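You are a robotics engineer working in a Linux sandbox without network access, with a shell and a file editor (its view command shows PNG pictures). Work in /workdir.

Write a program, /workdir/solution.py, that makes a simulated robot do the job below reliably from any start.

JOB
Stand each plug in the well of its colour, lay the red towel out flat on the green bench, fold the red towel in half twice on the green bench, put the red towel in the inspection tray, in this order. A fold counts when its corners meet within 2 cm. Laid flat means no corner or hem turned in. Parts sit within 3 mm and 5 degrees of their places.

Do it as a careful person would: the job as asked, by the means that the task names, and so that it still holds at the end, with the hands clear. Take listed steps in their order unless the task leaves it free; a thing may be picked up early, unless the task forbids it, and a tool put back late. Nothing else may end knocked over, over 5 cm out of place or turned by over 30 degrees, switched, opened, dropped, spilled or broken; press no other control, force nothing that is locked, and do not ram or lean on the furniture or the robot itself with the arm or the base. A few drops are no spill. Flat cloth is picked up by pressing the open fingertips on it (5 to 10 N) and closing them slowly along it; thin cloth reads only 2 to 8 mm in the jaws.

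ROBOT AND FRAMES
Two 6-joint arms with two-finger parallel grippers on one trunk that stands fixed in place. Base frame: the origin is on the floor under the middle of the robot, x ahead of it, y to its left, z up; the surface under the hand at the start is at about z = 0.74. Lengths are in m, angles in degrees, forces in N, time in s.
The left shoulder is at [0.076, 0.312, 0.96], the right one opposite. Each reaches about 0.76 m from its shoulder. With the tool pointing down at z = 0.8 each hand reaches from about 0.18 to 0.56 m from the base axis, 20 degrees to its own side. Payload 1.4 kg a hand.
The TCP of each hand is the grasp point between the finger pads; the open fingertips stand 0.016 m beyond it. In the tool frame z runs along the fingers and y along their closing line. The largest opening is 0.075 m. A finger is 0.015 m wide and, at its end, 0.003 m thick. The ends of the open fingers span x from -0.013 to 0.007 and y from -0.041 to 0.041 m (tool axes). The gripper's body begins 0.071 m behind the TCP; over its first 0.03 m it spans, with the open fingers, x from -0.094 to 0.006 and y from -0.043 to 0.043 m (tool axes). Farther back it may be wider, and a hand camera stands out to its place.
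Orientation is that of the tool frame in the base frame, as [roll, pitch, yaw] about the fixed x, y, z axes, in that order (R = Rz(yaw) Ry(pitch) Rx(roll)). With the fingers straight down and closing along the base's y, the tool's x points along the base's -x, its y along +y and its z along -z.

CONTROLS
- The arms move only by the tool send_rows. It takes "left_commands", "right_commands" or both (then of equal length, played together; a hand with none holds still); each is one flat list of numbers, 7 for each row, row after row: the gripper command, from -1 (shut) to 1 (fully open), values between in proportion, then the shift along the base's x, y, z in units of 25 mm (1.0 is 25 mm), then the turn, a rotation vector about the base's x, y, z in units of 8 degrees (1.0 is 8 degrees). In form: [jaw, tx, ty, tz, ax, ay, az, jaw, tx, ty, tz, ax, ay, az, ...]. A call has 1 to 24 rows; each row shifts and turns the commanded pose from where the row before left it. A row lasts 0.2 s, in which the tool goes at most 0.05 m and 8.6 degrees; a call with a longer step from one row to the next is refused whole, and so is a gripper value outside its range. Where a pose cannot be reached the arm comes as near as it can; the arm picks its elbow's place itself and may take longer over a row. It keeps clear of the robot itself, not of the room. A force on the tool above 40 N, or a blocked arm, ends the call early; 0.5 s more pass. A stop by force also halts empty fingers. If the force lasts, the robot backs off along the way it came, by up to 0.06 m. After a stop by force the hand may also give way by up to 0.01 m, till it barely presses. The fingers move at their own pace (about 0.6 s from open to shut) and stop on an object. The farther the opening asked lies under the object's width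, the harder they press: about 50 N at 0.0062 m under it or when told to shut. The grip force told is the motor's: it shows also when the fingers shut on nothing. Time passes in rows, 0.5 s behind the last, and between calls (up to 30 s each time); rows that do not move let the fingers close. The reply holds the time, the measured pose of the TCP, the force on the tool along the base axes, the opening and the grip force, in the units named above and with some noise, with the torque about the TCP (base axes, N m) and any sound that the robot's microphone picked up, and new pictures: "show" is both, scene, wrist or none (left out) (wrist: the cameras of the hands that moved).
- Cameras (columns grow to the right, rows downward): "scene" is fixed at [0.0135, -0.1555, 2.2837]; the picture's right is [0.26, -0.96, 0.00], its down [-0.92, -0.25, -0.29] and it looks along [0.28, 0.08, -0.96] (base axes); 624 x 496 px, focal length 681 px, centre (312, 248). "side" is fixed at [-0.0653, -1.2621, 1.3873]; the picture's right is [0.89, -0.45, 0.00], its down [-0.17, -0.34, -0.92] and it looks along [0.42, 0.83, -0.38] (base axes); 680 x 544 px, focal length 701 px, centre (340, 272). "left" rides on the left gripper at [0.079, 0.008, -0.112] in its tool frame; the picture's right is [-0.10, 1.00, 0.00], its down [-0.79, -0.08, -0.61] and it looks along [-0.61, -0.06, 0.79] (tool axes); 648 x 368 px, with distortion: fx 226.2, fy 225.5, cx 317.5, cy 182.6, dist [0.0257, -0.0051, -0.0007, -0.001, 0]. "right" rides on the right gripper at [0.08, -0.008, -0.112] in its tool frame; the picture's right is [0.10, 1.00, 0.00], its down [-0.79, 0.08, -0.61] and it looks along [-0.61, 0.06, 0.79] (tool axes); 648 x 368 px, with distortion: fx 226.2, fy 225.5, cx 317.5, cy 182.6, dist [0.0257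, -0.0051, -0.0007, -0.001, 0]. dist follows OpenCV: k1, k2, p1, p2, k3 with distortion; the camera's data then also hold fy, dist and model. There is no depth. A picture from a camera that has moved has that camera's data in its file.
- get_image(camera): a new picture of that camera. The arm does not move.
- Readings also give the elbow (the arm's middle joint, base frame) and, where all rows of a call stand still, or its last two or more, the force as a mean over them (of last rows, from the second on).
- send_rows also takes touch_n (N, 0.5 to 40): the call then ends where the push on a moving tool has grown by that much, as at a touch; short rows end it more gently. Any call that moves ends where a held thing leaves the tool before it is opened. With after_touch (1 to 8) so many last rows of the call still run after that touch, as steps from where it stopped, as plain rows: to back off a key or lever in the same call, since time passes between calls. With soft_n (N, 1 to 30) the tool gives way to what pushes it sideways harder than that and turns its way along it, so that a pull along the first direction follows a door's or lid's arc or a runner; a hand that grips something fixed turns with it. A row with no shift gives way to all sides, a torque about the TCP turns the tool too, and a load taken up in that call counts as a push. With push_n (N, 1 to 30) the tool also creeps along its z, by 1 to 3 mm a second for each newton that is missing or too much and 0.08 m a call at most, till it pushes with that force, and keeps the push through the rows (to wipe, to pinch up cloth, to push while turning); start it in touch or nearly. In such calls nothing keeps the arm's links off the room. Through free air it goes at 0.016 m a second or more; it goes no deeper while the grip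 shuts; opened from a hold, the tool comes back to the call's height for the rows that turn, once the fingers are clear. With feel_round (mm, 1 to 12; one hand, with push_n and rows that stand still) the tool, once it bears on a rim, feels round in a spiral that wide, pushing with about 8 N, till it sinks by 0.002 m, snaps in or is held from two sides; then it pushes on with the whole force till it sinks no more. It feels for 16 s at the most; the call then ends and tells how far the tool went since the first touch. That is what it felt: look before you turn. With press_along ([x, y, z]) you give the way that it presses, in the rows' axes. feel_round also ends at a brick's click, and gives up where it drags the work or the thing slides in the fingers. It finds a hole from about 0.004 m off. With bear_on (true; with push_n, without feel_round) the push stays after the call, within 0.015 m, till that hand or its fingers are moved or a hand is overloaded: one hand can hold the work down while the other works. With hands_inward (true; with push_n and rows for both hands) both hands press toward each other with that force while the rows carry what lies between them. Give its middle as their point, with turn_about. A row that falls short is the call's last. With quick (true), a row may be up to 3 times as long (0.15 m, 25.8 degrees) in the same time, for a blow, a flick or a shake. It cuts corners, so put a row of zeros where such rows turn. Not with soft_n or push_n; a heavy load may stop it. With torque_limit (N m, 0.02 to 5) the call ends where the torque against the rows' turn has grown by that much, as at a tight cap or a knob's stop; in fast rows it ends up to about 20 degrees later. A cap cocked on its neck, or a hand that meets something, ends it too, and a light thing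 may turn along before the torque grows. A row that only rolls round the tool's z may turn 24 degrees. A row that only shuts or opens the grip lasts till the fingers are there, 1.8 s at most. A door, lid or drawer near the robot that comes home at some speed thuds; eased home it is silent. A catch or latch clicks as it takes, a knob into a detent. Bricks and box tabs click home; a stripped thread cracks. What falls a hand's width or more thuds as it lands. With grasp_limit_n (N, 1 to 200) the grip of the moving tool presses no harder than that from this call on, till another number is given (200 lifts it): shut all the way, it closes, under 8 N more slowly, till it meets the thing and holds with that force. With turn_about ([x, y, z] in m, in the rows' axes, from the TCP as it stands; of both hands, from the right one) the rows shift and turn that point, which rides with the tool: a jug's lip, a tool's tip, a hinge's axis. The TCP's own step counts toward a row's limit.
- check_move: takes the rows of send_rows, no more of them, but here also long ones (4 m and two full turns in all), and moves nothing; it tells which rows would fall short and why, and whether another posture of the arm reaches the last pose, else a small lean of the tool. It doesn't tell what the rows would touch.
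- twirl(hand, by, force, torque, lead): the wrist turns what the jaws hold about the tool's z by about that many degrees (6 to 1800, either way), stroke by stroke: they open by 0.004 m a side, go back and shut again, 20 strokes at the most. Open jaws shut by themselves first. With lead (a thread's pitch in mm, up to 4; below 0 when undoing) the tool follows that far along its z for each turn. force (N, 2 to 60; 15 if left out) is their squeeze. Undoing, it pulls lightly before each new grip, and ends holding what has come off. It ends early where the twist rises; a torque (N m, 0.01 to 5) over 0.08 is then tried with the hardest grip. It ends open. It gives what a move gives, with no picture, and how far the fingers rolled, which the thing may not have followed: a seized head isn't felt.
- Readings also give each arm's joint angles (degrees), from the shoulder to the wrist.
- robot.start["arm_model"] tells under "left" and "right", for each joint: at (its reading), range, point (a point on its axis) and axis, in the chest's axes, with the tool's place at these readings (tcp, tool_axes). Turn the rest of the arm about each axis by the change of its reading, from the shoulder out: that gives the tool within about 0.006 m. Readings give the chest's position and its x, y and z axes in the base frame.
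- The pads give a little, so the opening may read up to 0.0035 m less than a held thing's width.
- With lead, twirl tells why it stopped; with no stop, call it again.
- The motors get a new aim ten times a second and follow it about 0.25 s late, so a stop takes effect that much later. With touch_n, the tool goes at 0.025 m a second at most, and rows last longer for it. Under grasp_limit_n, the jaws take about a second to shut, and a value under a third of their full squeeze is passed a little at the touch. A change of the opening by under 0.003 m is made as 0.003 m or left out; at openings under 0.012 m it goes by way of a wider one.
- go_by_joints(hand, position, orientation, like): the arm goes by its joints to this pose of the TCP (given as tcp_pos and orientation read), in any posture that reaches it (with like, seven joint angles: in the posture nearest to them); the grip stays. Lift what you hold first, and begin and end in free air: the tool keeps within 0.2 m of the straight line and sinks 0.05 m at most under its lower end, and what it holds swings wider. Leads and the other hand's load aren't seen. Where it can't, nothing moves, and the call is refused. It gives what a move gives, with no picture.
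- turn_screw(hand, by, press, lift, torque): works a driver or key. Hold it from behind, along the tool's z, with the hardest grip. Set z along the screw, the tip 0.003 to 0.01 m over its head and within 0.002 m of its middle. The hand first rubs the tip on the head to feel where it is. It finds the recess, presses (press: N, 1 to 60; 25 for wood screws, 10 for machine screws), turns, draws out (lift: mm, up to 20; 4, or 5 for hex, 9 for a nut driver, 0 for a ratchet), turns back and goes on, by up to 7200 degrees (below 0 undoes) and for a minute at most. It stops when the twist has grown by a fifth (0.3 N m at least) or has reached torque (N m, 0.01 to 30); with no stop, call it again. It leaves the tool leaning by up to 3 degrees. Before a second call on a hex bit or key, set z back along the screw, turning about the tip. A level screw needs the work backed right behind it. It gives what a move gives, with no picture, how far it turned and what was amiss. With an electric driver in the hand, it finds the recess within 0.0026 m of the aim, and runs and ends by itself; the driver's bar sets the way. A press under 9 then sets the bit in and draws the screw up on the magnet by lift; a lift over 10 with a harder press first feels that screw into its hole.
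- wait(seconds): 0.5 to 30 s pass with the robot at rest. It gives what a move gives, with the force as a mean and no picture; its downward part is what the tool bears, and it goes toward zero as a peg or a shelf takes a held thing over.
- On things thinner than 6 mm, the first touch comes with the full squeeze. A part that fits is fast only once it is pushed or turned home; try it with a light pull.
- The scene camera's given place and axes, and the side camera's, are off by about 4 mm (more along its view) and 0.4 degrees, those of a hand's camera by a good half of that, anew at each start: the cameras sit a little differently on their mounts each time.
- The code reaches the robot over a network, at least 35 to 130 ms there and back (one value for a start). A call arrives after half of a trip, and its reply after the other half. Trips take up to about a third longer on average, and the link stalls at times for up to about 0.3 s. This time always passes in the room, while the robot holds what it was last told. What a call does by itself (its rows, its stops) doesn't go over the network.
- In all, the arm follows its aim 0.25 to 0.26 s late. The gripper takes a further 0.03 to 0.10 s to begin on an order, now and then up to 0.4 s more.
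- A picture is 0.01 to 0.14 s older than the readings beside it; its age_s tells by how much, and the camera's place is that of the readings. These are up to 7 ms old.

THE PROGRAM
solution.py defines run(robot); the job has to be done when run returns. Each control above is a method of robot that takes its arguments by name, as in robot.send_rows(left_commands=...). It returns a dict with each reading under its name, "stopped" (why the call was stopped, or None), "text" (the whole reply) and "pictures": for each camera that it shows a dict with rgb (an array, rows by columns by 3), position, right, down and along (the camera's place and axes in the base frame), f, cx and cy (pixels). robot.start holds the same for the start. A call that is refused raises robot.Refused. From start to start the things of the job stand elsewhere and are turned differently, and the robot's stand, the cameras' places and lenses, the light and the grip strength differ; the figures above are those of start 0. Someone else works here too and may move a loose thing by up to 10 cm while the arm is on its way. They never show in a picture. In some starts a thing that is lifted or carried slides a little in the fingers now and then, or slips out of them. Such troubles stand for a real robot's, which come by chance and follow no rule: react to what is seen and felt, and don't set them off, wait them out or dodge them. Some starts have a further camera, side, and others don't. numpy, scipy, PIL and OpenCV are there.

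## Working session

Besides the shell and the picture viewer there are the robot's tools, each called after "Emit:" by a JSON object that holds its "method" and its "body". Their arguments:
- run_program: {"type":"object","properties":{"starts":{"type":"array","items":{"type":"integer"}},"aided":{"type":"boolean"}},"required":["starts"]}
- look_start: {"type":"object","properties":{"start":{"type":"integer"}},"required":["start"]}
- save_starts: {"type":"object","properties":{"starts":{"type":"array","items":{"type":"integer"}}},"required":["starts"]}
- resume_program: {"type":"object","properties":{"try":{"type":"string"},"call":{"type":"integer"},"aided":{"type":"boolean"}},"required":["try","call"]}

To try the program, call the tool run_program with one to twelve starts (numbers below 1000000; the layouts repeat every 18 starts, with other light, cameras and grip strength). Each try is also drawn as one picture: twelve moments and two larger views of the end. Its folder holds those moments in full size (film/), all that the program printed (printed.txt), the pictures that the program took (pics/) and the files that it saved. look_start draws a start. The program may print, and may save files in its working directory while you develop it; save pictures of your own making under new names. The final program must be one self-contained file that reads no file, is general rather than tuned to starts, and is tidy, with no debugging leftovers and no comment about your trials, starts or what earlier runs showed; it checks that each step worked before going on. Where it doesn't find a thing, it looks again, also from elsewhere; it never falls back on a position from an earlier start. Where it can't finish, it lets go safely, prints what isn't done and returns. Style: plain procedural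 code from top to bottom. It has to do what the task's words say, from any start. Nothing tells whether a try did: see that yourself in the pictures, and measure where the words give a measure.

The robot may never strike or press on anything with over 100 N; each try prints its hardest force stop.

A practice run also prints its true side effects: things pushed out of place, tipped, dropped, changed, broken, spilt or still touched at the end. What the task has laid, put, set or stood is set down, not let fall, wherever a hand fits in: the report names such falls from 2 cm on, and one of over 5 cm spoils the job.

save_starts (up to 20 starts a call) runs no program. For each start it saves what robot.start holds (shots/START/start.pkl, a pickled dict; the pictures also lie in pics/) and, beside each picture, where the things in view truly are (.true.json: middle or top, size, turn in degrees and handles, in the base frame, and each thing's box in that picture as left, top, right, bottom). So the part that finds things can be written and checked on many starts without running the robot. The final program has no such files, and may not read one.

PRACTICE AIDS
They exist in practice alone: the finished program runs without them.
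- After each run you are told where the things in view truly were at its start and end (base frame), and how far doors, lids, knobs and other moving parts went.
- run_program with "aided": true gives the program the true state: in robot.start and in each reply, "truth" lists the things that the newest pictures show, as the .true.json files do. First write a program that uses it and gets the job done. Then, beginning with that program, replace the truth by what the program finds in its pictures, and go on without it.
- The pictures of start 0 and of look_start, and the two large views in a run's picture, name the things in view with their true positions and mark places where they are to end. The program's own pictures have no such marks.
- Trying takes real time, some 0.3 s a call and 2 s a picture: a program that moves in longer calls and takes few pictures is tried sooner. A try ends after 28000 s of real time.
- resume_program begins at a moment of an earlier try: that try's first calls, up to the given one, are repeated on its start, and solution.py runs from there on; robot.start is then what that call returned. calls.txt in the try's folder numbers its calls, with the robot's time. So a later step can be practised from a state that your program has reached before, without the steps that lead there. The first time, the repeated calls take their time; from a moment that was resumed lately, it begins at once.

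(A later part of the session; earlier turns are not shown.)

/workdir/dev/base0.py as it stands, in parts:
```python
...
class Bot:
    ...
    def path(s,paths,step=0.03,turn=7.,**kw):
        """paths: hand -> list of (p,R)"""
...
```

```bash
cd /workdir; cat > dev/fl.py <<'EOF'
import sys,re,glob
import numpy as np
for d in sorted(glob.glob('/workdir/runs/%s*'%sys.argv[1]),key=lambda s:int(s.split('start')[1])):
    print('==',d.split('/')[-1]); out=[]
    for l in open(d+'/notes.txt'):
        m=re.match(r'\[(\d+)\] (.*)',l)
        if not m: continue
        n,t=m.groups()
        if t.startswith('CHECKPOINT plugs'): out.append('plugs@'+n)
        elif t.startswith('TOWEL look'):
            v=re.findall(r'\[([^\]]*)\]',t); g=np.array(v[1].split(),float)
            out.append('\n  %s o%s t%s g%s'%(n,t.split('open ')[1].split()[0],t.split('top ')[1].split()[0],','.join('%d'%x for x in g)))
        elif t.startswith('SHAPE'): out.append(re.sub(r'(\d+)\.\d+(?=[ \]])',r'\1',t[t.index('['):]).replace('  ',' ').join(['S '+t.split()[2]+' ','']))
        elif t.startswith(('COMB','BY HEM','DRAG','SLIPPED','AGAIN','FOLD','IN TRAY','CRASH')): out.append(re.sub(r'\s+',' ',t)[:22])
    print(' '.join(out))
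EOF
python3 dev/fl.py 064_start2 | cut -c1-150
```

```text
== 064_start22
plugs@297 
  299 o0.26 t0.07 g109,117,160,218,268,98 DRAG 
  404 o0.78 t0.029 g292,377,250,276,431,326 COMB 0.0678 0.2513 
  426 o0.9 t0.027 g294,479,349,329,454,352 S 0.901 [314 324 345 350] 7.5166 BY HEM 
  461 o0.91 t0.023 g346,459,308,291,447,335 COMB 0.05 0.2513 
  481 o0.89 t0.022 g344,468,325,295,454,340 S 0.887 [308  324 348 351] 10.9717 BY HEM 
  518 o0.87 t0.024 g331,442,272,280,430,345 COMB 0.0575 0.2513 
  541 o0.84 t0.026 g344,453,293,291,447,341 S 0.826 [292 295 350 350] 12.043 BY HEM 
  578 o0.9 t0.017 g345,465,270,305,423,334 COMB 0.0511 0.2513 
  597 o0.88 t0.02 g345,469,297,318,454,342 S 0.877 [299 323 350 353] 12.2859 DRAG 
  668 o0.41 t0.031 g253,423,254,295,10,286 DRAG 
  743 o0.87 t0.026 g305,468,320,348,417,279 COMB 0.0569 0.2513 
  765 o0.93 t0.03 g351,499,332,345,431,295 S 0.931 [323 341 344 355] 22.5711 BY HEM 
  802 o0.87 t0.029 g284,463,344,330,424,294 COMB 0.0522 0.2513
== 064_start23
plugs@298 
  300 o0.21 t0.07 g112,112,121,213,231,94 DRAG 
  384 o0.87 t0.022 g318,405,248,307,456,348 COMB 0.0594 0.0 
  409 o0.98 t0.008 g347,494,352,356,499,350 S 0.985 [343 348 353 353] 7.0406 
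  411 o0.98 t0.008 g347,494,352,356,499,350 S 0.985 [343 348 353 353] 7.0982 FOLD 0 (np.float64(0.7 
  444 o0.5 t0.019 g353,354,3,13,351,352 S 0.49 [168 178 354 355] 18.6679 
  471 o0.5 t0.016 g354,355,4,13,352,353 S 0.494 [173 174 354 356] 16.2891 FOLD 1 (np.float64(7.1 
  504 o0.3 t0.03 g94,74,89,131,147,17 AGAIN 
  506 o0.3 t0.03 g94,74,89,131,147,17 DRAG 
  559 o0.52 t0.024 g151,418,351,356,284,72 DRAG 
  635 o0.89 t0.032 g324,483,338,353,427,276 COMB 0.0516 0.0 
  657 o0.93 t0.019 g352,501,350,348,465,318 S 0.929 [315 337 351 354] 13.1042 BY HEM 
  695 o0.98 t0.016 g354,496,353,339,486,344 COMB 0.05 0.0 
  719 o0.84 t0.031 g310,467,351,339,445,287 S 0.836 [285 314 345 347] 8.6879 BY HEM 
  758 o0.88 t0.027 g313,473,334,344,426,280 COMB 0.0544 0.0 
  780 o0.76 t0.031 g271,447,344,342,420,261 S 0.757 [267 276 346 350] 9.9797 BY HEM 
  817 o0.91 t0.018 g301,462,343,340,440,289 COMB 0.05 0.0
== 064_start24
plugs@277 
  279 o0.23 t0.066 g108,104,162,204,269,87 DRAG 
  367 o0.7 t0.029 g259,460,312,348,278,159 DRAG 
  450 o0.43 t0.047 g239,136,288,221,282,152 DRAG 
  555 o0.78 t0.026 g231,418,312,354,395,239 COMB 0.075 2.0106 
  578 o0.98 t0.031 g347,497,330,351,463,333 S 0.972 [343 344 351 352] 27.1615 BY HEM 
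  616 o0.89 t0.016 g302,467,318,344,408,275 COMB 0.05 2.0106 
  638 o0.96 t0.015 g344,495,316,341,431,313 S 0.966 [340 345 350 353] 29.2631 BY HEM SLIPPED Trouble('the r 
  652 o0.97 t0.015 g338,492,314,342,432,317 COMB 0.05 2.0106 
  670 o0.96 t0.015 g333,490,313,344,429,313 S 0.957 [338 339 352 354] 29.781 BY HEM 
  701 o0.93 t0.016 g328,487,314,331,422,317 COMB 0.05 2.0106 
  725 o0.93 t0.015 g321,483,311,341,423,312 S 0.922 [318 336 350 354] 30.0942 DRAG 
  810 o0.86 t0.031 g340,478,294,319,419,319 COMB 0.0592 2.0106
== 064_start25
plugs@251 
  253 o0.21 t0.077 g113,83,147,186,259,91 DRAG 
  351 o0.88 t0.028 g339,463,307,287,442,345 COMB 0.0515 0.5864 
  374 o0.83 t0.031 g348,459,287,301,450,345 S 0.831 [287 303 349 350] 8.7693 BY HEM 
  412 o0.98 t0.011 g352,492,351,345,489,339 COMB 0.05 0.2932 
  436 o0.83 t0.027 g350,452,296,287,455,345 S 0.829 [288 296 352 353] 11.5988 BY HEM 
  473 o0.87 t0.022 g340,452,288,281,438,345 COMB 0.0589 0.6283 
  498 o0.87 t0.02 g348,462,309,295,456,342 S 0.874 [304 314 351 352] 13.3746 BY HEM 
  537 o0.98 t0.015 g349,491,348,337,482,342 COMB 0.05 0.2932 
  560 o0.84 t0.016 g349,456,300,285,454,347 S 0.843 [291 302 351 356] 12.8519 DRAG 
  658 o0.7 t0.028 g298,375,160,278,393,347 COMB 0.075 1.3404 
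  683 o0.82 t0.023 g349,470,269,280,416,348 S 0.819 [291 299 340 347] 11.2956 BY HEM 
  721 o0.84 t0.03 g345,428,263,256,415,320 COMB 0.0667 0.8378 
  746 o0.91 t0.021 g345,473,329,289,456,349 S 0.9 [308 333 346 355 ] 15.8668 BY HEM 
  785 o0.93 t0.022 g338,492,351,254,411,344 COMB 0.05 0.0 
  805 o0.79 t0.024 g318,452,286,214,370,345 S 0.779 [267 293 336 363] 24.1119 BY HEM
== 064_start26
plugs@305 
  307 o0.22 t0.065 g101,92,149,182,249,98 DRAG 
  379 o0.84 t0.026 g343,450,280,230,413,356 COMB 0.0734 0.0 
  402 o0.99 t0.011 g354,499,354,352,501,354 S 0.989 [347 348 350 353] 7.314 
  404 o0.99 t0.011 g354,499,354,352,501,354 S 0.989 [348 348 350 353] 7.4511 FOLD 0 (np.float64(1.6 
  437 o0.5 t0.017 g343,363,6,29,337,357 S 0.493 [171 175 355 360] 16.0033 
  461 o0.5 t0.017 g344,364,7,29,337,357 S 0.492 [169 174 359 359] 17.4928 FOLD 1 (np.float64(6.8 
  540 o0.26 t0.023 g18,32,46,31,42,15 S 0.255 [168 180 181 190] 20.7925 
  556 o0.27 t0.027 g17,32,45,31,41,15 S 0.26 [172 181 182 189] 21.7139 
  579 o0.27 t0.033 g17,33,54,31,45,24 IN TRAY False [ -1.498 S 0.26 [171 176 177 201] 22.422
== 064_start27
plugs@272 
  274 o0.27 t0.066 g111,75,132,178,240,98 DRAG 
  369 o0.6 t0.026 g342,83,343,301,471,277 BY HEM 
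  406 o0.97 t0.009 g349,491,346,353,493,344 COMB 0.05 0.2513 
  429 o0.87 t0.028 g349,473,307,308,455,346 S 0.869 [309 309 345 349] 10.8444 BY HEM 
  467 o0.89 t0.023 g350,459,274,304,436,334 COMB 0.0564 0.2513 
  489 o0.76 t0.033 g344,441,259,276,429,342 S 0.753 [259 274 345 356] 12.8243 BY HEM 
  528 o0.99 t0.012 g345,496,345,356,484,341 COMB 0.05 0.2513 
  552 o0.84 t0.028 g345,462,293,300,446,342 S 0.842 [294 296 351 356] 12.381 DRAG 
  626 o0.87 t0.023 g348,470,261,304,402,322 COMB 0.0579 0.2513 
  651 o0.81 t0.028 g338,469,258,328,428,345 S 0.81 [263 332 333 346] 19.8632 BY HEM 
  690 o0.98 t0.011 g343,498,346,353,481,343 COMB 0.05 0.2513 
  713 o0.83 t0.03 g341,465,296,295,440,344 S 0.832 [294 297 345 354] 8.329 BY HEM 
  751 o0.9 t0.024 g343,464,301,305,442,330 COMB 0.05 0.2513 
  769 o0.78 t0.021 g344,452,265,278,422,341 S 0.769 [266 279 349 353] 15.9693 BY HEM 
  808 o0.9 t0.024 g326,457,288,306,436,341 COMB 0.05 0.2513
== 064_start29
plugs@261 
  262 o0.14 t0.075 g112,121,58,46,119,134 DRAG SLIPPED Slipped('it sl 
  321 o0.73 t0.028 g287,273,191,337,476,355 BY HEM 
  359 o0.87 t0.033 g344,448,307,291,442,315 COMB 0.0542 0.0 
  382 o0.87 t0.025 g345,464,337,272,443,331 S 0.86 [276 338 349 352] 23.0202 BY HEM 
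  417 o0.98 t0.013 g334,490,345,340,470,340 COMB 0.05 0.0 
  437 o0.8 t0.027 g338,452,275,276,419,337 S 0.799 [289 290 335 354] 15.5718 BY HEM 
  474 o0.86 t0.04 g341,455,286,296,419,314 COMB 0.0561 0.0 
  494 o0.78 t0.025 g335,437,255,276,421,340 S 0.777 [285 287 328 354] 19.2005 DRAG 
  575 o0.39 t0.024 g266,443,244,308,25,323 DRAG SLIPPED Slipped('it sl 
  628 o0.29 t0.047 g274,42,134,237,386,174 DRAG 
  712 o0.84 t0.029 g330,419,263,266,427,330 COMB 0.0615 0.0 
  733 o0.9 t0.019 g349,486,301,337,453,342 S 0.888 [305 334 341 352] 13.9022 BY HEM 
  775 o0.9 t0.028 g298,456,343,336,447,298 COMB 0.05 0.0 
  793 o0.94 t0.019 g344,484,343,343,475,327 S 0.934 [325 328 352 357] 16.6682 BY HEM
```

```bash
cd /workdir; cat dev/tw.py; grep -E "^\[(40[6-9]|41[0-9]|42[0-9])\]" runs/064_start27/notes.txt | cut -c1-220; sed -n 406,432p runs/064_start27/calls.txt | cut -c1-200
```

```text
# tw.py RUN [cams] [cols] [size] [first] [last]: crops round the red towel
import cv2,glob,sys,numpy as np,os
a=sys.argv[1:]+[None]*6
r=a[0] if '_' in a[0] else sorted(os.listdir('/workdir/runs'))[-int(a[0])]; pat=a[1] or 'side,scene,left,right'; cols=int(a[2] or 6); S=int(a[3] or 250)
fs=sorted((f for p in pat.split(',') for f in glob.glob(f'/workdir/runs/{r}/pics/*{p}.png') if '/000_' not in f),key=lambda f:int(os.path.basename(f).split('_')[0]))
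fs=fs[int(a[4] or 0):int(a[5]) if a[5] else None]; ims=[]
for f in fs:
    i=cv2.imread(f); g=i.astype(np.float32); red=(g[...,2]-g[...,1]-np.abs(g[...,1]-g[...,0]))/(g.sum(2)+30)>0.13
    n,l,st,_=cv2.connectedComponentsWithStats(cv2.morphologyEx(red.astype(np.uint8),cv2.MORPH_CLOSE,np.ones((9,9))))
    if n>1:
        x,y,w,h,_=st[1+np.argmax(st[1:,4])]; s=max(w,h,150)*1.25; c=(x+w/2,y+h/2)
    else: s=max(i.shape[:2]); c=(i.shape[1]/2,i.shape[0]/2)
    k=S/s; o=cv2.warpAffine(cv2.GaussianBlur(i,(0,0),max(0.01,0.35/k if k<1 else 0.01)),np.array([[k,0,S/2-k*c[0]],[0,k,S/2-k*c[1]]]),(S,S),flags=cv2.INTER_CUBIC)
    cv2.putText(o,os.path.basename(f)[:-4],(2,12),0,0.45,(255,0,255),1); ims.append(o)
cols=min(cols,len(ims)); out=np.zeros((-(-len(ims)//cols)*S,cols*S,3),np.uint8)
for k,i in enumerate(ims): out[k//cols*S:(k//cols+1)*S,k%cols*S:(k%cols+1)*S]=i
cv2.imwrite('/workdir/dev/a.png',out); print(len(ims))
[406] TOWEL look [-0.326  0.209  0.001 -0.331 -0.14   0.001  0.022 -0.138  0.006  0.02   0.206  0.009] open 0.97 top 0.009 gaps [349. 491. 346. 353. 493. 344.]
[407] CHECKPOINT s407 call 407 clock 636.5
[407] COMB 0.05 0.2513
[410] view left agree 60 surprise 0.2 [-0.168 -0.135 -0.213] [ 0.027 -0.086  0.034]
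[410]   wrong 0.0
[413] view right agree 61 surprise 0.7 [-0.472  0.321  0.551] [-0.091 -0.105 -0.005]
[413]   wrong 0.0
[421] slide 0.2513 {'left': np.float64(0.0014338050053141066), 'right': np.float64(0.0007982614058458376)}
[422] slid left [-0.241  0.166  0.017] F [2.8, -2.1, 8.9] w 0.0694 0.0 
[422] slid right [-0.244 -0.066  0.017] F [3.0, 0.3, 6.0] w 0.0699 0.0 
[429] TOWEL look [-0.328  0.223  0.001 -0.329 -0.126  0.001 -0.021 -0.137  0.006 -0.021  0.209  0.009] open 0.87 top 0.028 gaps [349. 473. 307. 308. 455. 346.]
406 636.6 s get_image
407 636.8 s get_image
408 639.0 s send_rows
409 640.2 s send_rows
410 640.2 s get_image
411 642.7 s send_rows
412 643.9 s send_rows
413 643.9 s get_image
414 645.4 s send_rows
415 646.3 s send_rows
416 647.3 s send_rows
417 648.2 s send_rows
418 649.1 s send_rows
419 650.1 s send_rows
420 651.4 s send_rows
421 652.8 s send_rows
422 657.7 s send_rows
423 659.5 s send_rows
424 661.2 s send_rows
425 662.2 s send_rows
426 664.6 s send_rows
427 665.5 s send_rows
428 667.9 s send_rows
429 667.9 s get_image
430 668.1 s get_image
431 675.7 s send_rows
432 676.6 s send_rows
```

```bash
cd /workdir; cat > dev/lk.py <<'EOF'
# lk.py RUN:call,call ... : top views (bench frame) of the scene pictures nearest to those calls
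import sys,glob,pickle,cv2,numpy as np
sys.path.insert(0,'/workdir/dev')
S=int(sys.argv[1]); cols=int(sys.argv[2]); ims=[]
for a in sys.argv[3:]:
    r,cs=a.split(':'); r=glob.glob('/workdir/runs/*%s'%r)[-1] if '_' in r else sorted(glob.glob('/workdir/runs/*_start%s'%r))[-1]
    vs=[pickle.load(open(f,'rb')) for f in sorted(glob.glob(r+'/v/*_scene.pkl'))]
    for c in cs.split(','):
        v=min(vs,key=lambda v:abs(v['calls']-int(c))); im=cv2.imdecode(v['png'],1)
        xs,ys=np.meshgrid(np.linspace(0.13,-0.41,S),np.linspace(0.34,-0.20,S)+(float(__import__('os').environ.get('DY',0))),indexing='ij')
        P=(np.stack([xs,ys,0*xs],-1)-v['place'])@v['axes']; px=P[...,:2]/P[...,2:]*v['focal']+v['centre']
        o=cv2.remap(im,px[...,0].astype(np.float32),px[...,1].astype(np.float32),cv2.INTER_CUBIC)
        cv2.putText(o,r.split('start')[1]+'@%d'%v['calls'],(2,12),0,0.45,(255,255,255),1); ims.append(o)
cols=min(cols,len(ims)); out=np.zeros((-(-len(ims)//cols)*S,cols*S,3),np.uint8)
for k,i in enumerate(ims): out[k//cols*S:(k//cols+1)*S,k%cols*S:(k%cols+1)*S]=i
cv2.imwrite('/workdir/dev/a.png',out)
EOF
python3 dev/lk.py 250 6 27:406,429,467,489,528,552 25:351,374,412,436,473,498 22:404,426,461,481,518,541 24:555,578,616,638,701,725
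```

```text
(no output)
```

View /workdir/dev/a.png

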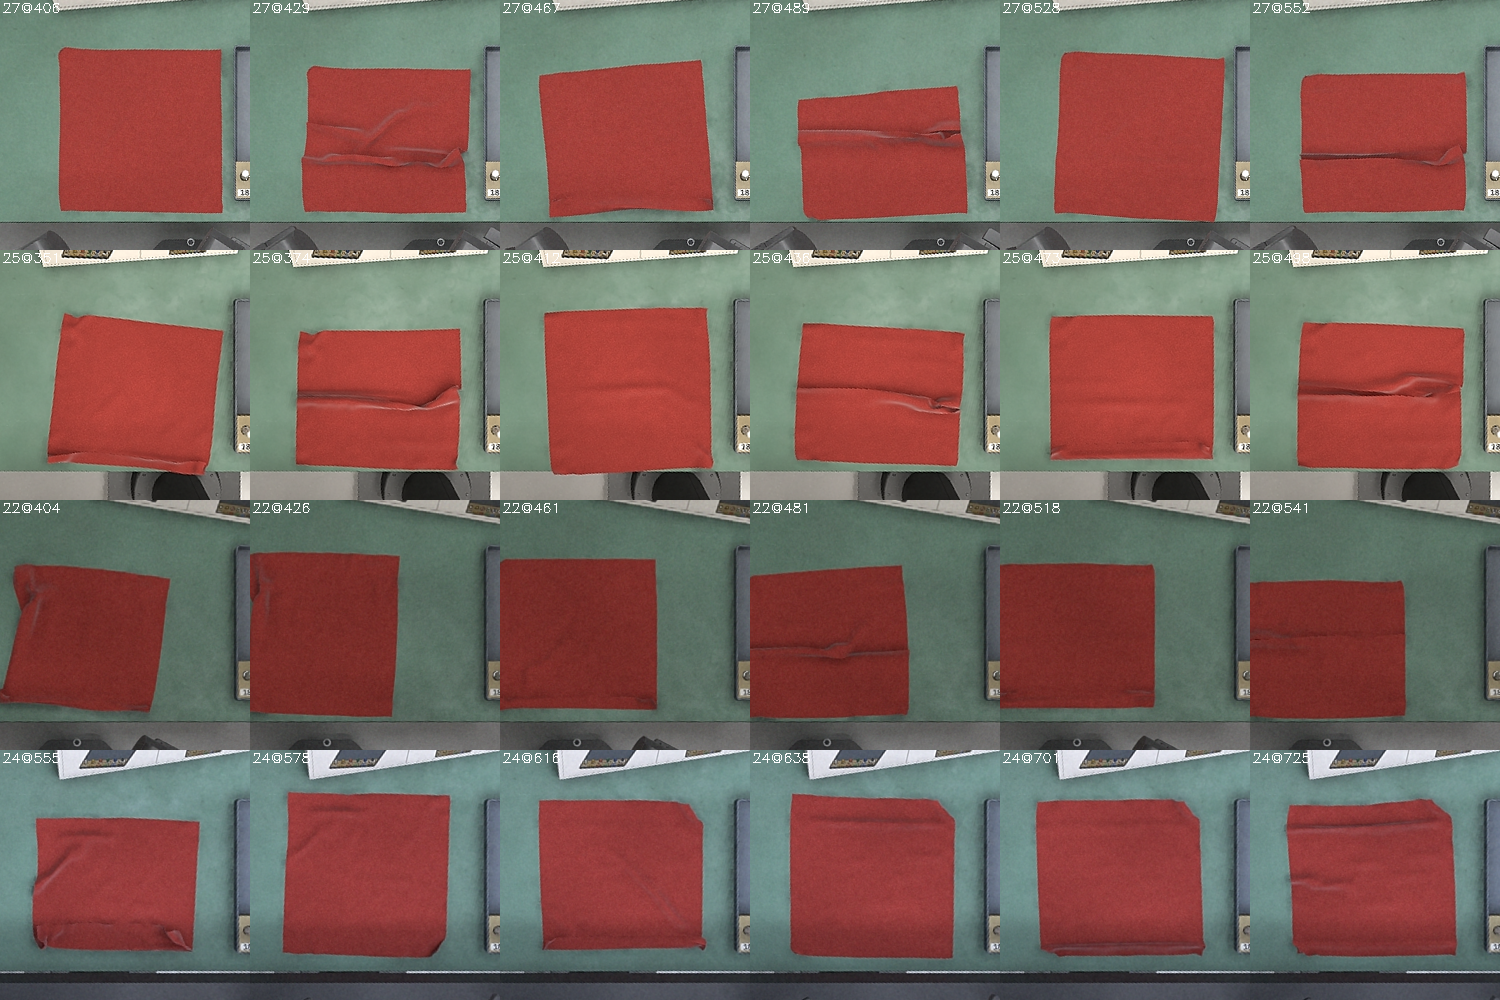

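```bash
cd /workdir; python3 dev/fl.py 064_start3 | cut -c1-150; tail -n 22 runs/064_start31/notes.txt | grep -v "view " | cut -c1-200
```

```text
== 064_start30
plugs@355 
  356 o0.15 t0.078 g158,95,135,85,58,60 DRAG 
  433 o0.78 t0.059 g190,406,350,320,400,266 COMB 0.075 0.0 
  458 o0.81 t0.068 g200,422,332,347,439,350 S 0.803 [271 277 358 381] 25.2376 BY HEM 
  495 o0.9 t0.057 g304,484,352,336,460,345 COMB 0.05 0.0 
  518 o0.74 t0.062 g188,430,339,339,406,319 S 0.735 [245 321 323 327 ] 25.0634 BY HEM 
  552 o0.89 t0.058 g289,470,351,339,464,344 COMB 0.0538 0.0 
  574 o0.68 t0.067 g243,425,247,319,380,343 BY HEM 
  613 o0.8 t0.058 g308,461,258,323,404,338 COMB 0.0671 0.0 
  636 o0.79 t0.047 g256,462,312,333,411,341 S 0.789 [210 314 321 416] 42.37 DRAG 
  709 o0.66 t0.036 g197,444,338,328,359,268 BY HEM 
  750 o0.82 t0.034 g272,428,310,325,398,257 COMB 0.0636 0.0 
  774 o0.77 t0.043 g323,437,239,334,388,283 S 0.767 [186 310 315 447] 54.9109 DRAG
== 064_start31
plugs@427 
  429 o0.25 t0.067 g116,105,172,199,285,104 DRAG 
  505 o0.71 t0.027 g332,355,130,240,414,358 BY HEM 
  546 o0.96 t0.011 g345,498,336,348,466,336 COMB 0.05 1.8012 
  567 o0.82 t0.03 g346,468,289,291,430,340 S 0.807 [289 296 338 346] 11.4552 BY HEM 
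  606 o0.98 t0.014 g341,498,346,336,467,343 COMB 0.05 1.7593 
  628 o0.81 t0.032 g345,462,286,281,428,341 S 0.809 [285 289 349 351] 11.6976 BY HEM 
  668 o0.89 t0.031 g346,472,277,314,426,333 COMB 0.0517 2.0106 
  691 o0.85 t0.025 g338,466,271,307,424,340 S 0.836 [279 317 347 351] 14.8417 DRAG 
  769 o0.14 t0.258 g268,162,169,292,148,159 DRAG 
  778 o0.14 t0.253 g263,109,191,291,390,113 DRAG 
  788 o0.44 t-0.667 g289,279,120,108,291,238
== 064_start32
plugs@220 
  222 o0.23 t0.074 g103,102,118,201,216,75 DRAG 
  327 o0.81 t0.026 g229,401,318,355,432,268 COMB 0.0743 2.1363 
  350 o0.97 t0.016 g342,496,344,353,475,335 S 0.967 [339 349 349 351] 13.0434 BY HEM 
  383 o0.98 t0.015 g336,496,346,347,476,345 COMB 0.05 2.0944 
  407 o0.84 t0.035 g290,470,346,349,434,290 S 0.843 [301 303 344 353] 10.4636 BY HEM 
  445 o0.91 t0.023 g299,459,328,346,448,309 COMB 0.05 2.1363 
  468 o0.83 t0.033 g301,464,340,347,428,270 S 0.823 [287 305 342 353] 14.4237 BY HEM 
  504 o0.87 t0.016 g288,443,343,327,425,263 COMB 0.0609 2.0944 
  527 o0.82 t0.032 g262,458,336,332,401,284 S 0.815 [285 298 348 350] 19.1378 DRAG 
  593 o0.49 t0.036 g263,462,303,306,51,326 DRAG 
  679 o0.83 t0.037 g325,455,289,267,379,304 COMB 0.065 2.1363 
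  701 o0.92 t0.022 g328,494,312,297,392,324 S 0.914 [327 342 342 345 ] 25.9534 DRAG 
  782 o0.75 t0.024 g335,380,290,148,380,304 COMB 0.075 2.4295 
  802 o0.89 t0.021 g332,491,290,323,385,305 S 0.896 [315 329 346 352 ] 21.2442 DRAG
== 064_start35
plugs@285 
  287 o0.2 t0.075 g105,75,142,170,245,88 DRAG 
  361 o0.89 t0.02 g339,453,284,309,461,357 COMB 0.053 0.0 
  385 o0.98 t0.012 g340,494,344,345,485,356 S 0.968 [336 347 349 351] 13.6349 BY HEM 
  421 o0.99 t0.008 g349,495,352,347,489,344 COMB 0.05 0.0 
  445 o0.85 t0.028 g348,457,305,286,452,343 S 0.83 [284 304 349 351] 12.7071 BY HEM 
  483 o0.9 t0.017 g339,444,275,306,456,350 COMB 0.0501 0.0 
  504 o0.83 t0.03 g340,455,271,301,440,350 S 0.815 [275 307 348 349] 14.7987 BY HEM 
  541 o0.83 t0.025 g347,414,293,223,437,333 COMB 0.0711 0.2513 
  566 o0.91 t0.015 g347,477,326,312,465,347 S 0.892 [314 321 348 349] 14.0541 DRAG 
  664 o0.83 t0.019 g337,440,255,303,447,355 COMB 0.0713 0.5027 
  686 o0.91 t0.026 g342,485,297,344,459,354 S 0.899 [298 344 345 353] 16.3441 BY HEM 
  723 o0.88 t0.031 g348,466,305,309,444,325 COMB 0.0513 0.0 
  746 o0.82 t0.026 g348,453,287,279,431,331 S 0.802 [282  293 341 352] 12.5147 BY HEM 
  784 o0.89 t0.031 g335,456,292,304,446,344 COMB 0.0514 0.0 
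  806 o0.8 t0.029 g337,455,255,307,423,342 S 0.795 [255 317 344 350] 16.2526 BY HEM
== 064_start37
plugs@282 
  284 o0.27 t0.064 g104,112,185,211,289,93 DRAG 
  389 o0.87 t0.029 g350,406,310,256,471,326 COMB 0.053 1.7593 
  408 o0.91 t0.019 g349,469,350,290,479,353 S 0.908 [289 345  355 361] 19.6057 BY HEM 
  447 o0.91 t0.037 g326,470,320,306,453,353 COMB 0.05 1.7593 
  471 o0.89 t0.029 g341,472,322,299,458,353 S 0.884 [306 318 350 352] 12.913 BY HEM 
  510 o0.99 t0.011 g345,501,356,348,486,346 COMB 0.05 1.7593 
  531 o0.83 t0.019 g346,461,297,283,444,349 S 0.824 [286 296 350 352] 11.6728 BY HEM 
  566 o0.87 t0.018 g334,465,304,253,412,348 COMB 0.0626 1.7593 
  589 o0.87 t0.023 g346,464,313,285,451,347 S 0.862 [293 314 350 356] 12.4804 DRAG SLIPPED Slipped('it sl 
  637 o0.6 t0.026 g156,469,340,314,222,292 BY HEM 
  675 o0.97 t0.014 g336,500,340,349,470,348 COMB 0.05 1.7593 
  696 o0.85 t0.03 g285,474,347,348,437,305 S 0.85 [299 308 345  354] 10.7318 BY HEM 
  731 o0.89 t0.017 g305,467,347,343,447,294 COMB 0.05 1.7593 
  754 o0.76 t0.025 g264,447,345,340,418,265 S 0.76 [266 276 344 354] 11.4271 BY HEM 
  793 o0.92 t0.029 g307,466,329,343,452,319 COMB 0.05 1.7593 
  816 o0.79 t0.028 g267,449,347,338,429,283 S 0.782 [276 279 345 354] 12.4588 DRAG
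[750] pinched right [-0.164  0.213  0.016] F [1.0, -1.4, 8.9] w 0.0029 56.1  [-0.161  0.219  0.002]
[759]   taut 5 0.2996 [5.595 6.438]
[760] TOWEL hanging [ 0.026 -0.165  0.062  0.064 -0.133  0.373  0.048  0.168  0.391  0.051 -0.124  0.378] open 0.13 top 0.394 gaps [315. 469. 320. 302.  17. 292.]
[763] TOWEL laid [-0.035 -0.161  0.001 -0.294 -0.133  0.004 -0.308  0.166  0.019 -0.307 -0.122  0.005] open 0.42 top 0.021 gaps [261. 426. 275. 300.  17. 288.]
[763]   tips [-0.308  0.18   0.006] [-0.307 -0.115  0.007]
[769] TOWEL look [-0.242 -0.164  0.002 -0.381 -0.202  0.228 -0.391 -0.16  -0.061 -0.379 -0.135  0.096] open 0.14 top 0.258 gaps [268. 162. 169. 292. 148. 159.]
[770] CHECKPOINT s770 call 770 clock 1357.3
[770] DRAG
[774] corner moved None
[778] TOWEL look [-0.286 -0.084  0.001 -0.375 -0.189  0.225 -0.358 -0.137 -0.061 -0.326 -0.176 -0.162] open 0.14 top 0.253 gaps [263. 109. 191. 291. 390. 113.]
[779] CHECKPOINT s779 call 779 clock 1370.0
[779] DRAG
[784] corner moved None
[788] TOWEL look [-0.355 -0.002 -0.681 -0.489 -0.253 -0.729 -0.383 -0.273 -0.739 -0.266 -0.066 -0.73 ] open 0.44 top -0.667 gaps [289. 279. 120. 108. 291. 238.]
```

```bash
cd /workdir; ls runs/064_start31/pics | grep png | tail -n 30 | tr '\n' ' '; ls runs/064_start31/film; sed -n 758,790p runs/064_start31/calls.txt | tr '\n' ';'; python3 - <<'EOF'
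import cv2,glob,numpy as np
fs=sorted(glob.glob('/workdir/runs/064_start31/pics/*.png'),key=lambda f:int(f.split('/')[-1].split('_')[0]))
print(len(fs))
EOF
```

```text
745_side.png 749_right.png 763_scene.png 766_left.png 786_side.png 789_side.png 793_scene.png 796_right.png 813_side.png 816_side.png 822_scene.png 823_side.png 827_right.png 831_scene.png 832_side.png 837_left.png 841_scene.png 842_side.png 844_scene.png 845_left.png 847_scene.png 848_left.png 850_scene.png 851_right.png 853_scene.png 854_right.png 856_scene.png 857_left.png 859_scene.png 860_right.png 00_0s.png
01_67s.png
02_150s.png
03_268s.png
04_526s.png
05_770s.png
06_938s.png
07_1123s.png
08_1357s.png
09_1391s.png
10_1402s.png
11_1410s.png
758 1336.3 s send_rows;759 1337.7 s send_rows;760 1337.7 s get_image;761 1343.2 s send_rows;762 1346.4 s send_rows;763 1346.5 s get_image;764 1349.5 s send_rows;765 1351.7 s send_rows;766 1353.9 s send_rows;767 1355.5 s send_rows;768 1357.3 s send_rows;769 1357.3 s get_image;770 1357.6 s get_image;771 1362.2 s send_rows;772 1364.4 s send_rows;773 1365.5 s send_rows;774 1365.6 s get_image;775 1366.8 s send_rows;776 1367.8 s send_rows;777 1370.0 s send_rows;778 1370.0 s get_image;779 1370.3 s get_image;780 1374.8 s send_rows;781 1380.2 s send_rows;782 1381.8 s send_rows;783 1382.9 s send_rows;784 1383.0 s get_image;785 1384.2 s send_rows;786 1385.2 s send_rows;787 1388.0 s send_rows;788 1388.0 s get_image;789 1388.2 s get_image;790 1390.7 s send_rows;145
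```

```bash
cd /workdir; python3 - <<'EOF'
import cv2,numpy as np
d='runs/064_start31/pics/'
ims=[cv2.resize(cv2.imread(d+f+'.png'),(480,384)) for f in ('816_side','823_side','822_scene','832_side','842_side','827_right')]
cv2.imwrite('dev/a.png',np.vstack([np.hstack(ims[:3]),np.hstack(ims[3:])]))
EOF
```

```text
(no output)
```

View /workdir/dev/a.png

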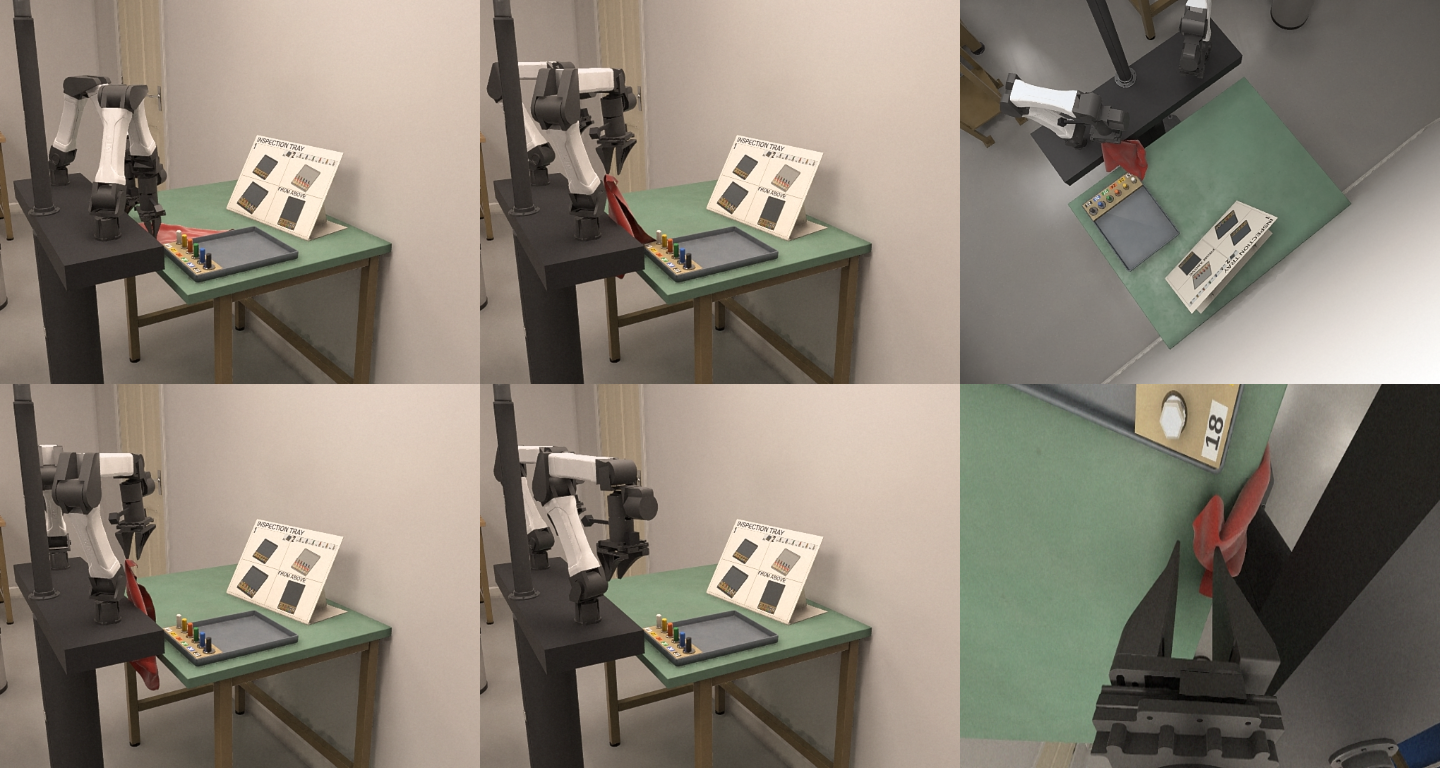

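```bash
cd /workdir; grep -E "TOWEL|pinched|SLIP" runs/064_start24/notes.txt | awk -F']' '{n=substr($1,2)+0; if (n>500 && n<730) print}' | cut -c1-170; ls runs/064_start24/pics | grep png | awk -F_ '$1>570 && $1<760' | tr '\n' ' '
```

```text
[507] pinched left [-0.152  0.137  0.017] F [2.1, -1.1, 9.5] w 0.0 19.5  [-0.151  0.137  0.001]
[518] pinched left [-0.146  0.141  0.017] F [2.9, -0.8, 10.1] w 0.0 42.6  [-0.146  0.141  0.001]
[529] pinched left [-0.147  0.142  0.017] F [2.1, 0.4, 9.5] w 0.0 42.9  [-0.147  0.142  0.001]
[538] pinched left [-0.152  0.141  0.017] F [3.6, -1.1, 10.1] w 0.0019 55.1  [-0.151  0.142  0.001]
[546] TOWEL hanging [ 0.085  0.236  0.393  0.07   0.264  0.082  0.06  -0.085  0.083  0.094 -0.047  0.372] open 0.1 top 0.409 gaps [313. 447. 284. 349. 426. 293.]
[549] TOWEL laid [-0.265  0.236  0.007 -0.02   0.259  0.006 -0.016 -0.096  0.001 -0.256 -0.061  0.002] open 0.78 top 0.027 gaps [246. 415. 297. 355. 398. 243.]
[555] TOWEL look [-0.247  0.262  0.017 -0.016  0.263  0.006 -0.024 -0.091  0.001 -0.259 -0.049  0.002] open 0.78 top 0.026 gaps [231. 418. 312. 354. 395. 239.]
[578] TOWEL look [-0.307  0.27   0.001  0.04   0.259  0.006  0.033 -0.092  0.001 -0.297 -0.058  0.031] open 0.98 top 0.031 gaps [347. 497. 330. 351. 463. 333.]
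[589] pinched left [0.03  0.236 0.018] F [1.0, 2.2, 9.0] w 0.0084 10.9  [0.036 0.233 0.004]
[600] pinched right [ 0.021 -0.073  0.017] F [2.5, -0.7, 9.9] w 0.0017 55.5  [ 0.024 -0.071  0.002]
[607] TOWEL hanging [ 0.082  0.252  0.049  0.072  0.243  0.378  0.071 -0.089  0.382  0.046 -0.084  0.065] open 0.07 top 0.394 gaps [329. 477. 338. 332. 453. 318.]
[610] TOWEL laid [ 0.024  0.261  0.003 -0.283  0.244  0.001 -0.282 -0.087  0.007  0.004 -0.06   0.001] open 0.9 top 0.019 gaps [307. 463. 322. 331. 418. 287.]
[616] TOWEL look [ 0.022  0.256  0.003 -0.28   0.241  0.007 -0.277 -0.103  0.008 -0.005 -0.061  0.001] open 0.89 top 0.016 gaps [302. 467. 318. 344. 408. 275.]
[638] TOWEL look [ 0.037  0.249  0.003 -0.307  0.244  0.011 -0.317 -0.097  0.008 -0.006 -0.064  0.001] open 0.96 top 0.015 gaps [344. 495. 316. 341. 431. 313.]
[647] pinched left [0.023 0.23  0.018] F [1.8, 2.1, 9.8] w 0.0019 47.1  [0.029 0.227 0.003]
[648] SLIPPED Trouble('the right arm has no clear way')
[652] TOWEL look [ 0.043  0.251  0.009 -0.295  0.253  0.011 -0.313 -0.089  0.008  0.003 -0.06   0.001] open 0.97 top 0.015 gaps [338. 492. 314. 342. 432. 317.]
[670] TOWEL look [ 0.021  0.257  0.01  -0.312  0.243  0.011 -0.313 -0.101  0.008 -0.003 -0.055  0.001] open 0.96 top 0.015 gaps [333. 490. 313. 344. 429. 313.]
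[678] pinched left [-0.303  0.222  0.02 ] F [1.2, 2.0, 10.9] w 0.0021 55.2  [-0.306  0.218  0.004]
[687] pinched right [-0.309 -0.072  0.018] F [-1.7, -2.4, 7.5] w 0.0019 41.6  [-0.313 -0.07   0.003]
[692] TOWEL hanging [ 0.077  0.259  0.069  0.059  0.238  0.391  0.056 -0.075  0.397  0.045 -0.061  0.084] open 0.06 top 0.397 gaps [323. 469. 322. 313. 429. 314.]
[695] TOWEL laid [ 0.02   0.261  0.009 -0.276  0.238  0.012 -0.28  -0.068  0.017  0.001 -0.052  0.001] open 0.88 top 0.017 gaps [297. 445. 314. 306. 401. 282.]
[701] TOWEL look [ 0.019  0.26   0.009 -0.308  0.236  0.001 -0.314 -0.095  0.008  0.    -0.053  0.001] open 0.93 top 0.016 gaps [328. 487. 314. 331. 422. 317.]
[725] TOWEL look [ 0.012  0.255  0.009 -0.309  0.238  0.005 -0.312 -0.103  0.01  -0.004 -0.055  0.001] open 0.93 top 0.015 gaps [321. 483. 311. 341. 423. 312.]
581_left.png 595_side.png 598_side.png 604_scene.png 605_side.png 608_left.png 611_right.png 627_scene.png 628_side.png 631_left.png 642_right.png 656_side.png 660_side.png 666_scene.png 667_side.png 670_left.png 673_right.png 688_scene.png 689_side.png 692_left.png 702_scene.png 703_side.png 706_left.png 709_right.png 720_scene.png 721_side.png 724_left.png 732_right.png 742_side.png 745_side.png 752_scene.png 753_side.png 756_left.png 759_right.png 
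```

```bash
cd /workdir; python3 - <<'EOF'
import cv2,numpy as np
d='runs/064_start24/pics/'
ims=[cv2.resize(cv2.imread(d+f+'.png')[0:300,124:524],(500,375),interpolation=cv2.INTER_CUBIC) for f in ('611_right','673_right','709_right')]
ims+=[cv2.resize(cv2.imread(d+f+'.png')[100:400,150:550],(500,375),interpolation=cv2.INTER_CUBIC) for f in ('628_side','656_side','742_side')]
cv2.imwrite('dev/a.png',np.vstack([np.hstack(ims[:3]),np.hstack(ims[3:])]))
EOF
```

```text
(no output)
```

View /workdir/dev/a.png

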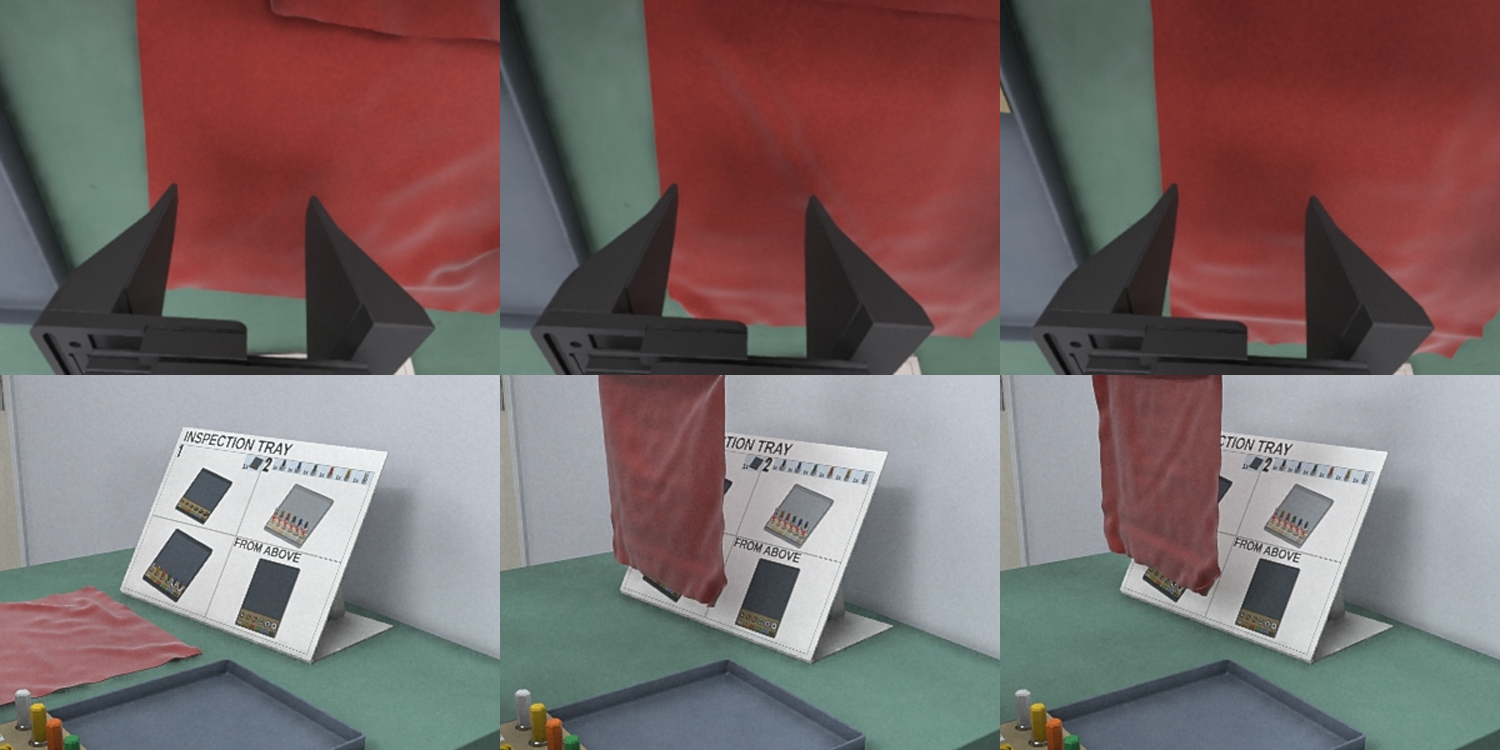

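```bash
cd /workdir; python3 dev/lk.py 230 7 22:765,802 32:350,383,701,782,802 35:385,421,566,686 23:409,657,695 29:382,417,733,793 31:546,606 37:408,510,675 25:537,746,785 26:402 27:690
```

```text
(no output)
```

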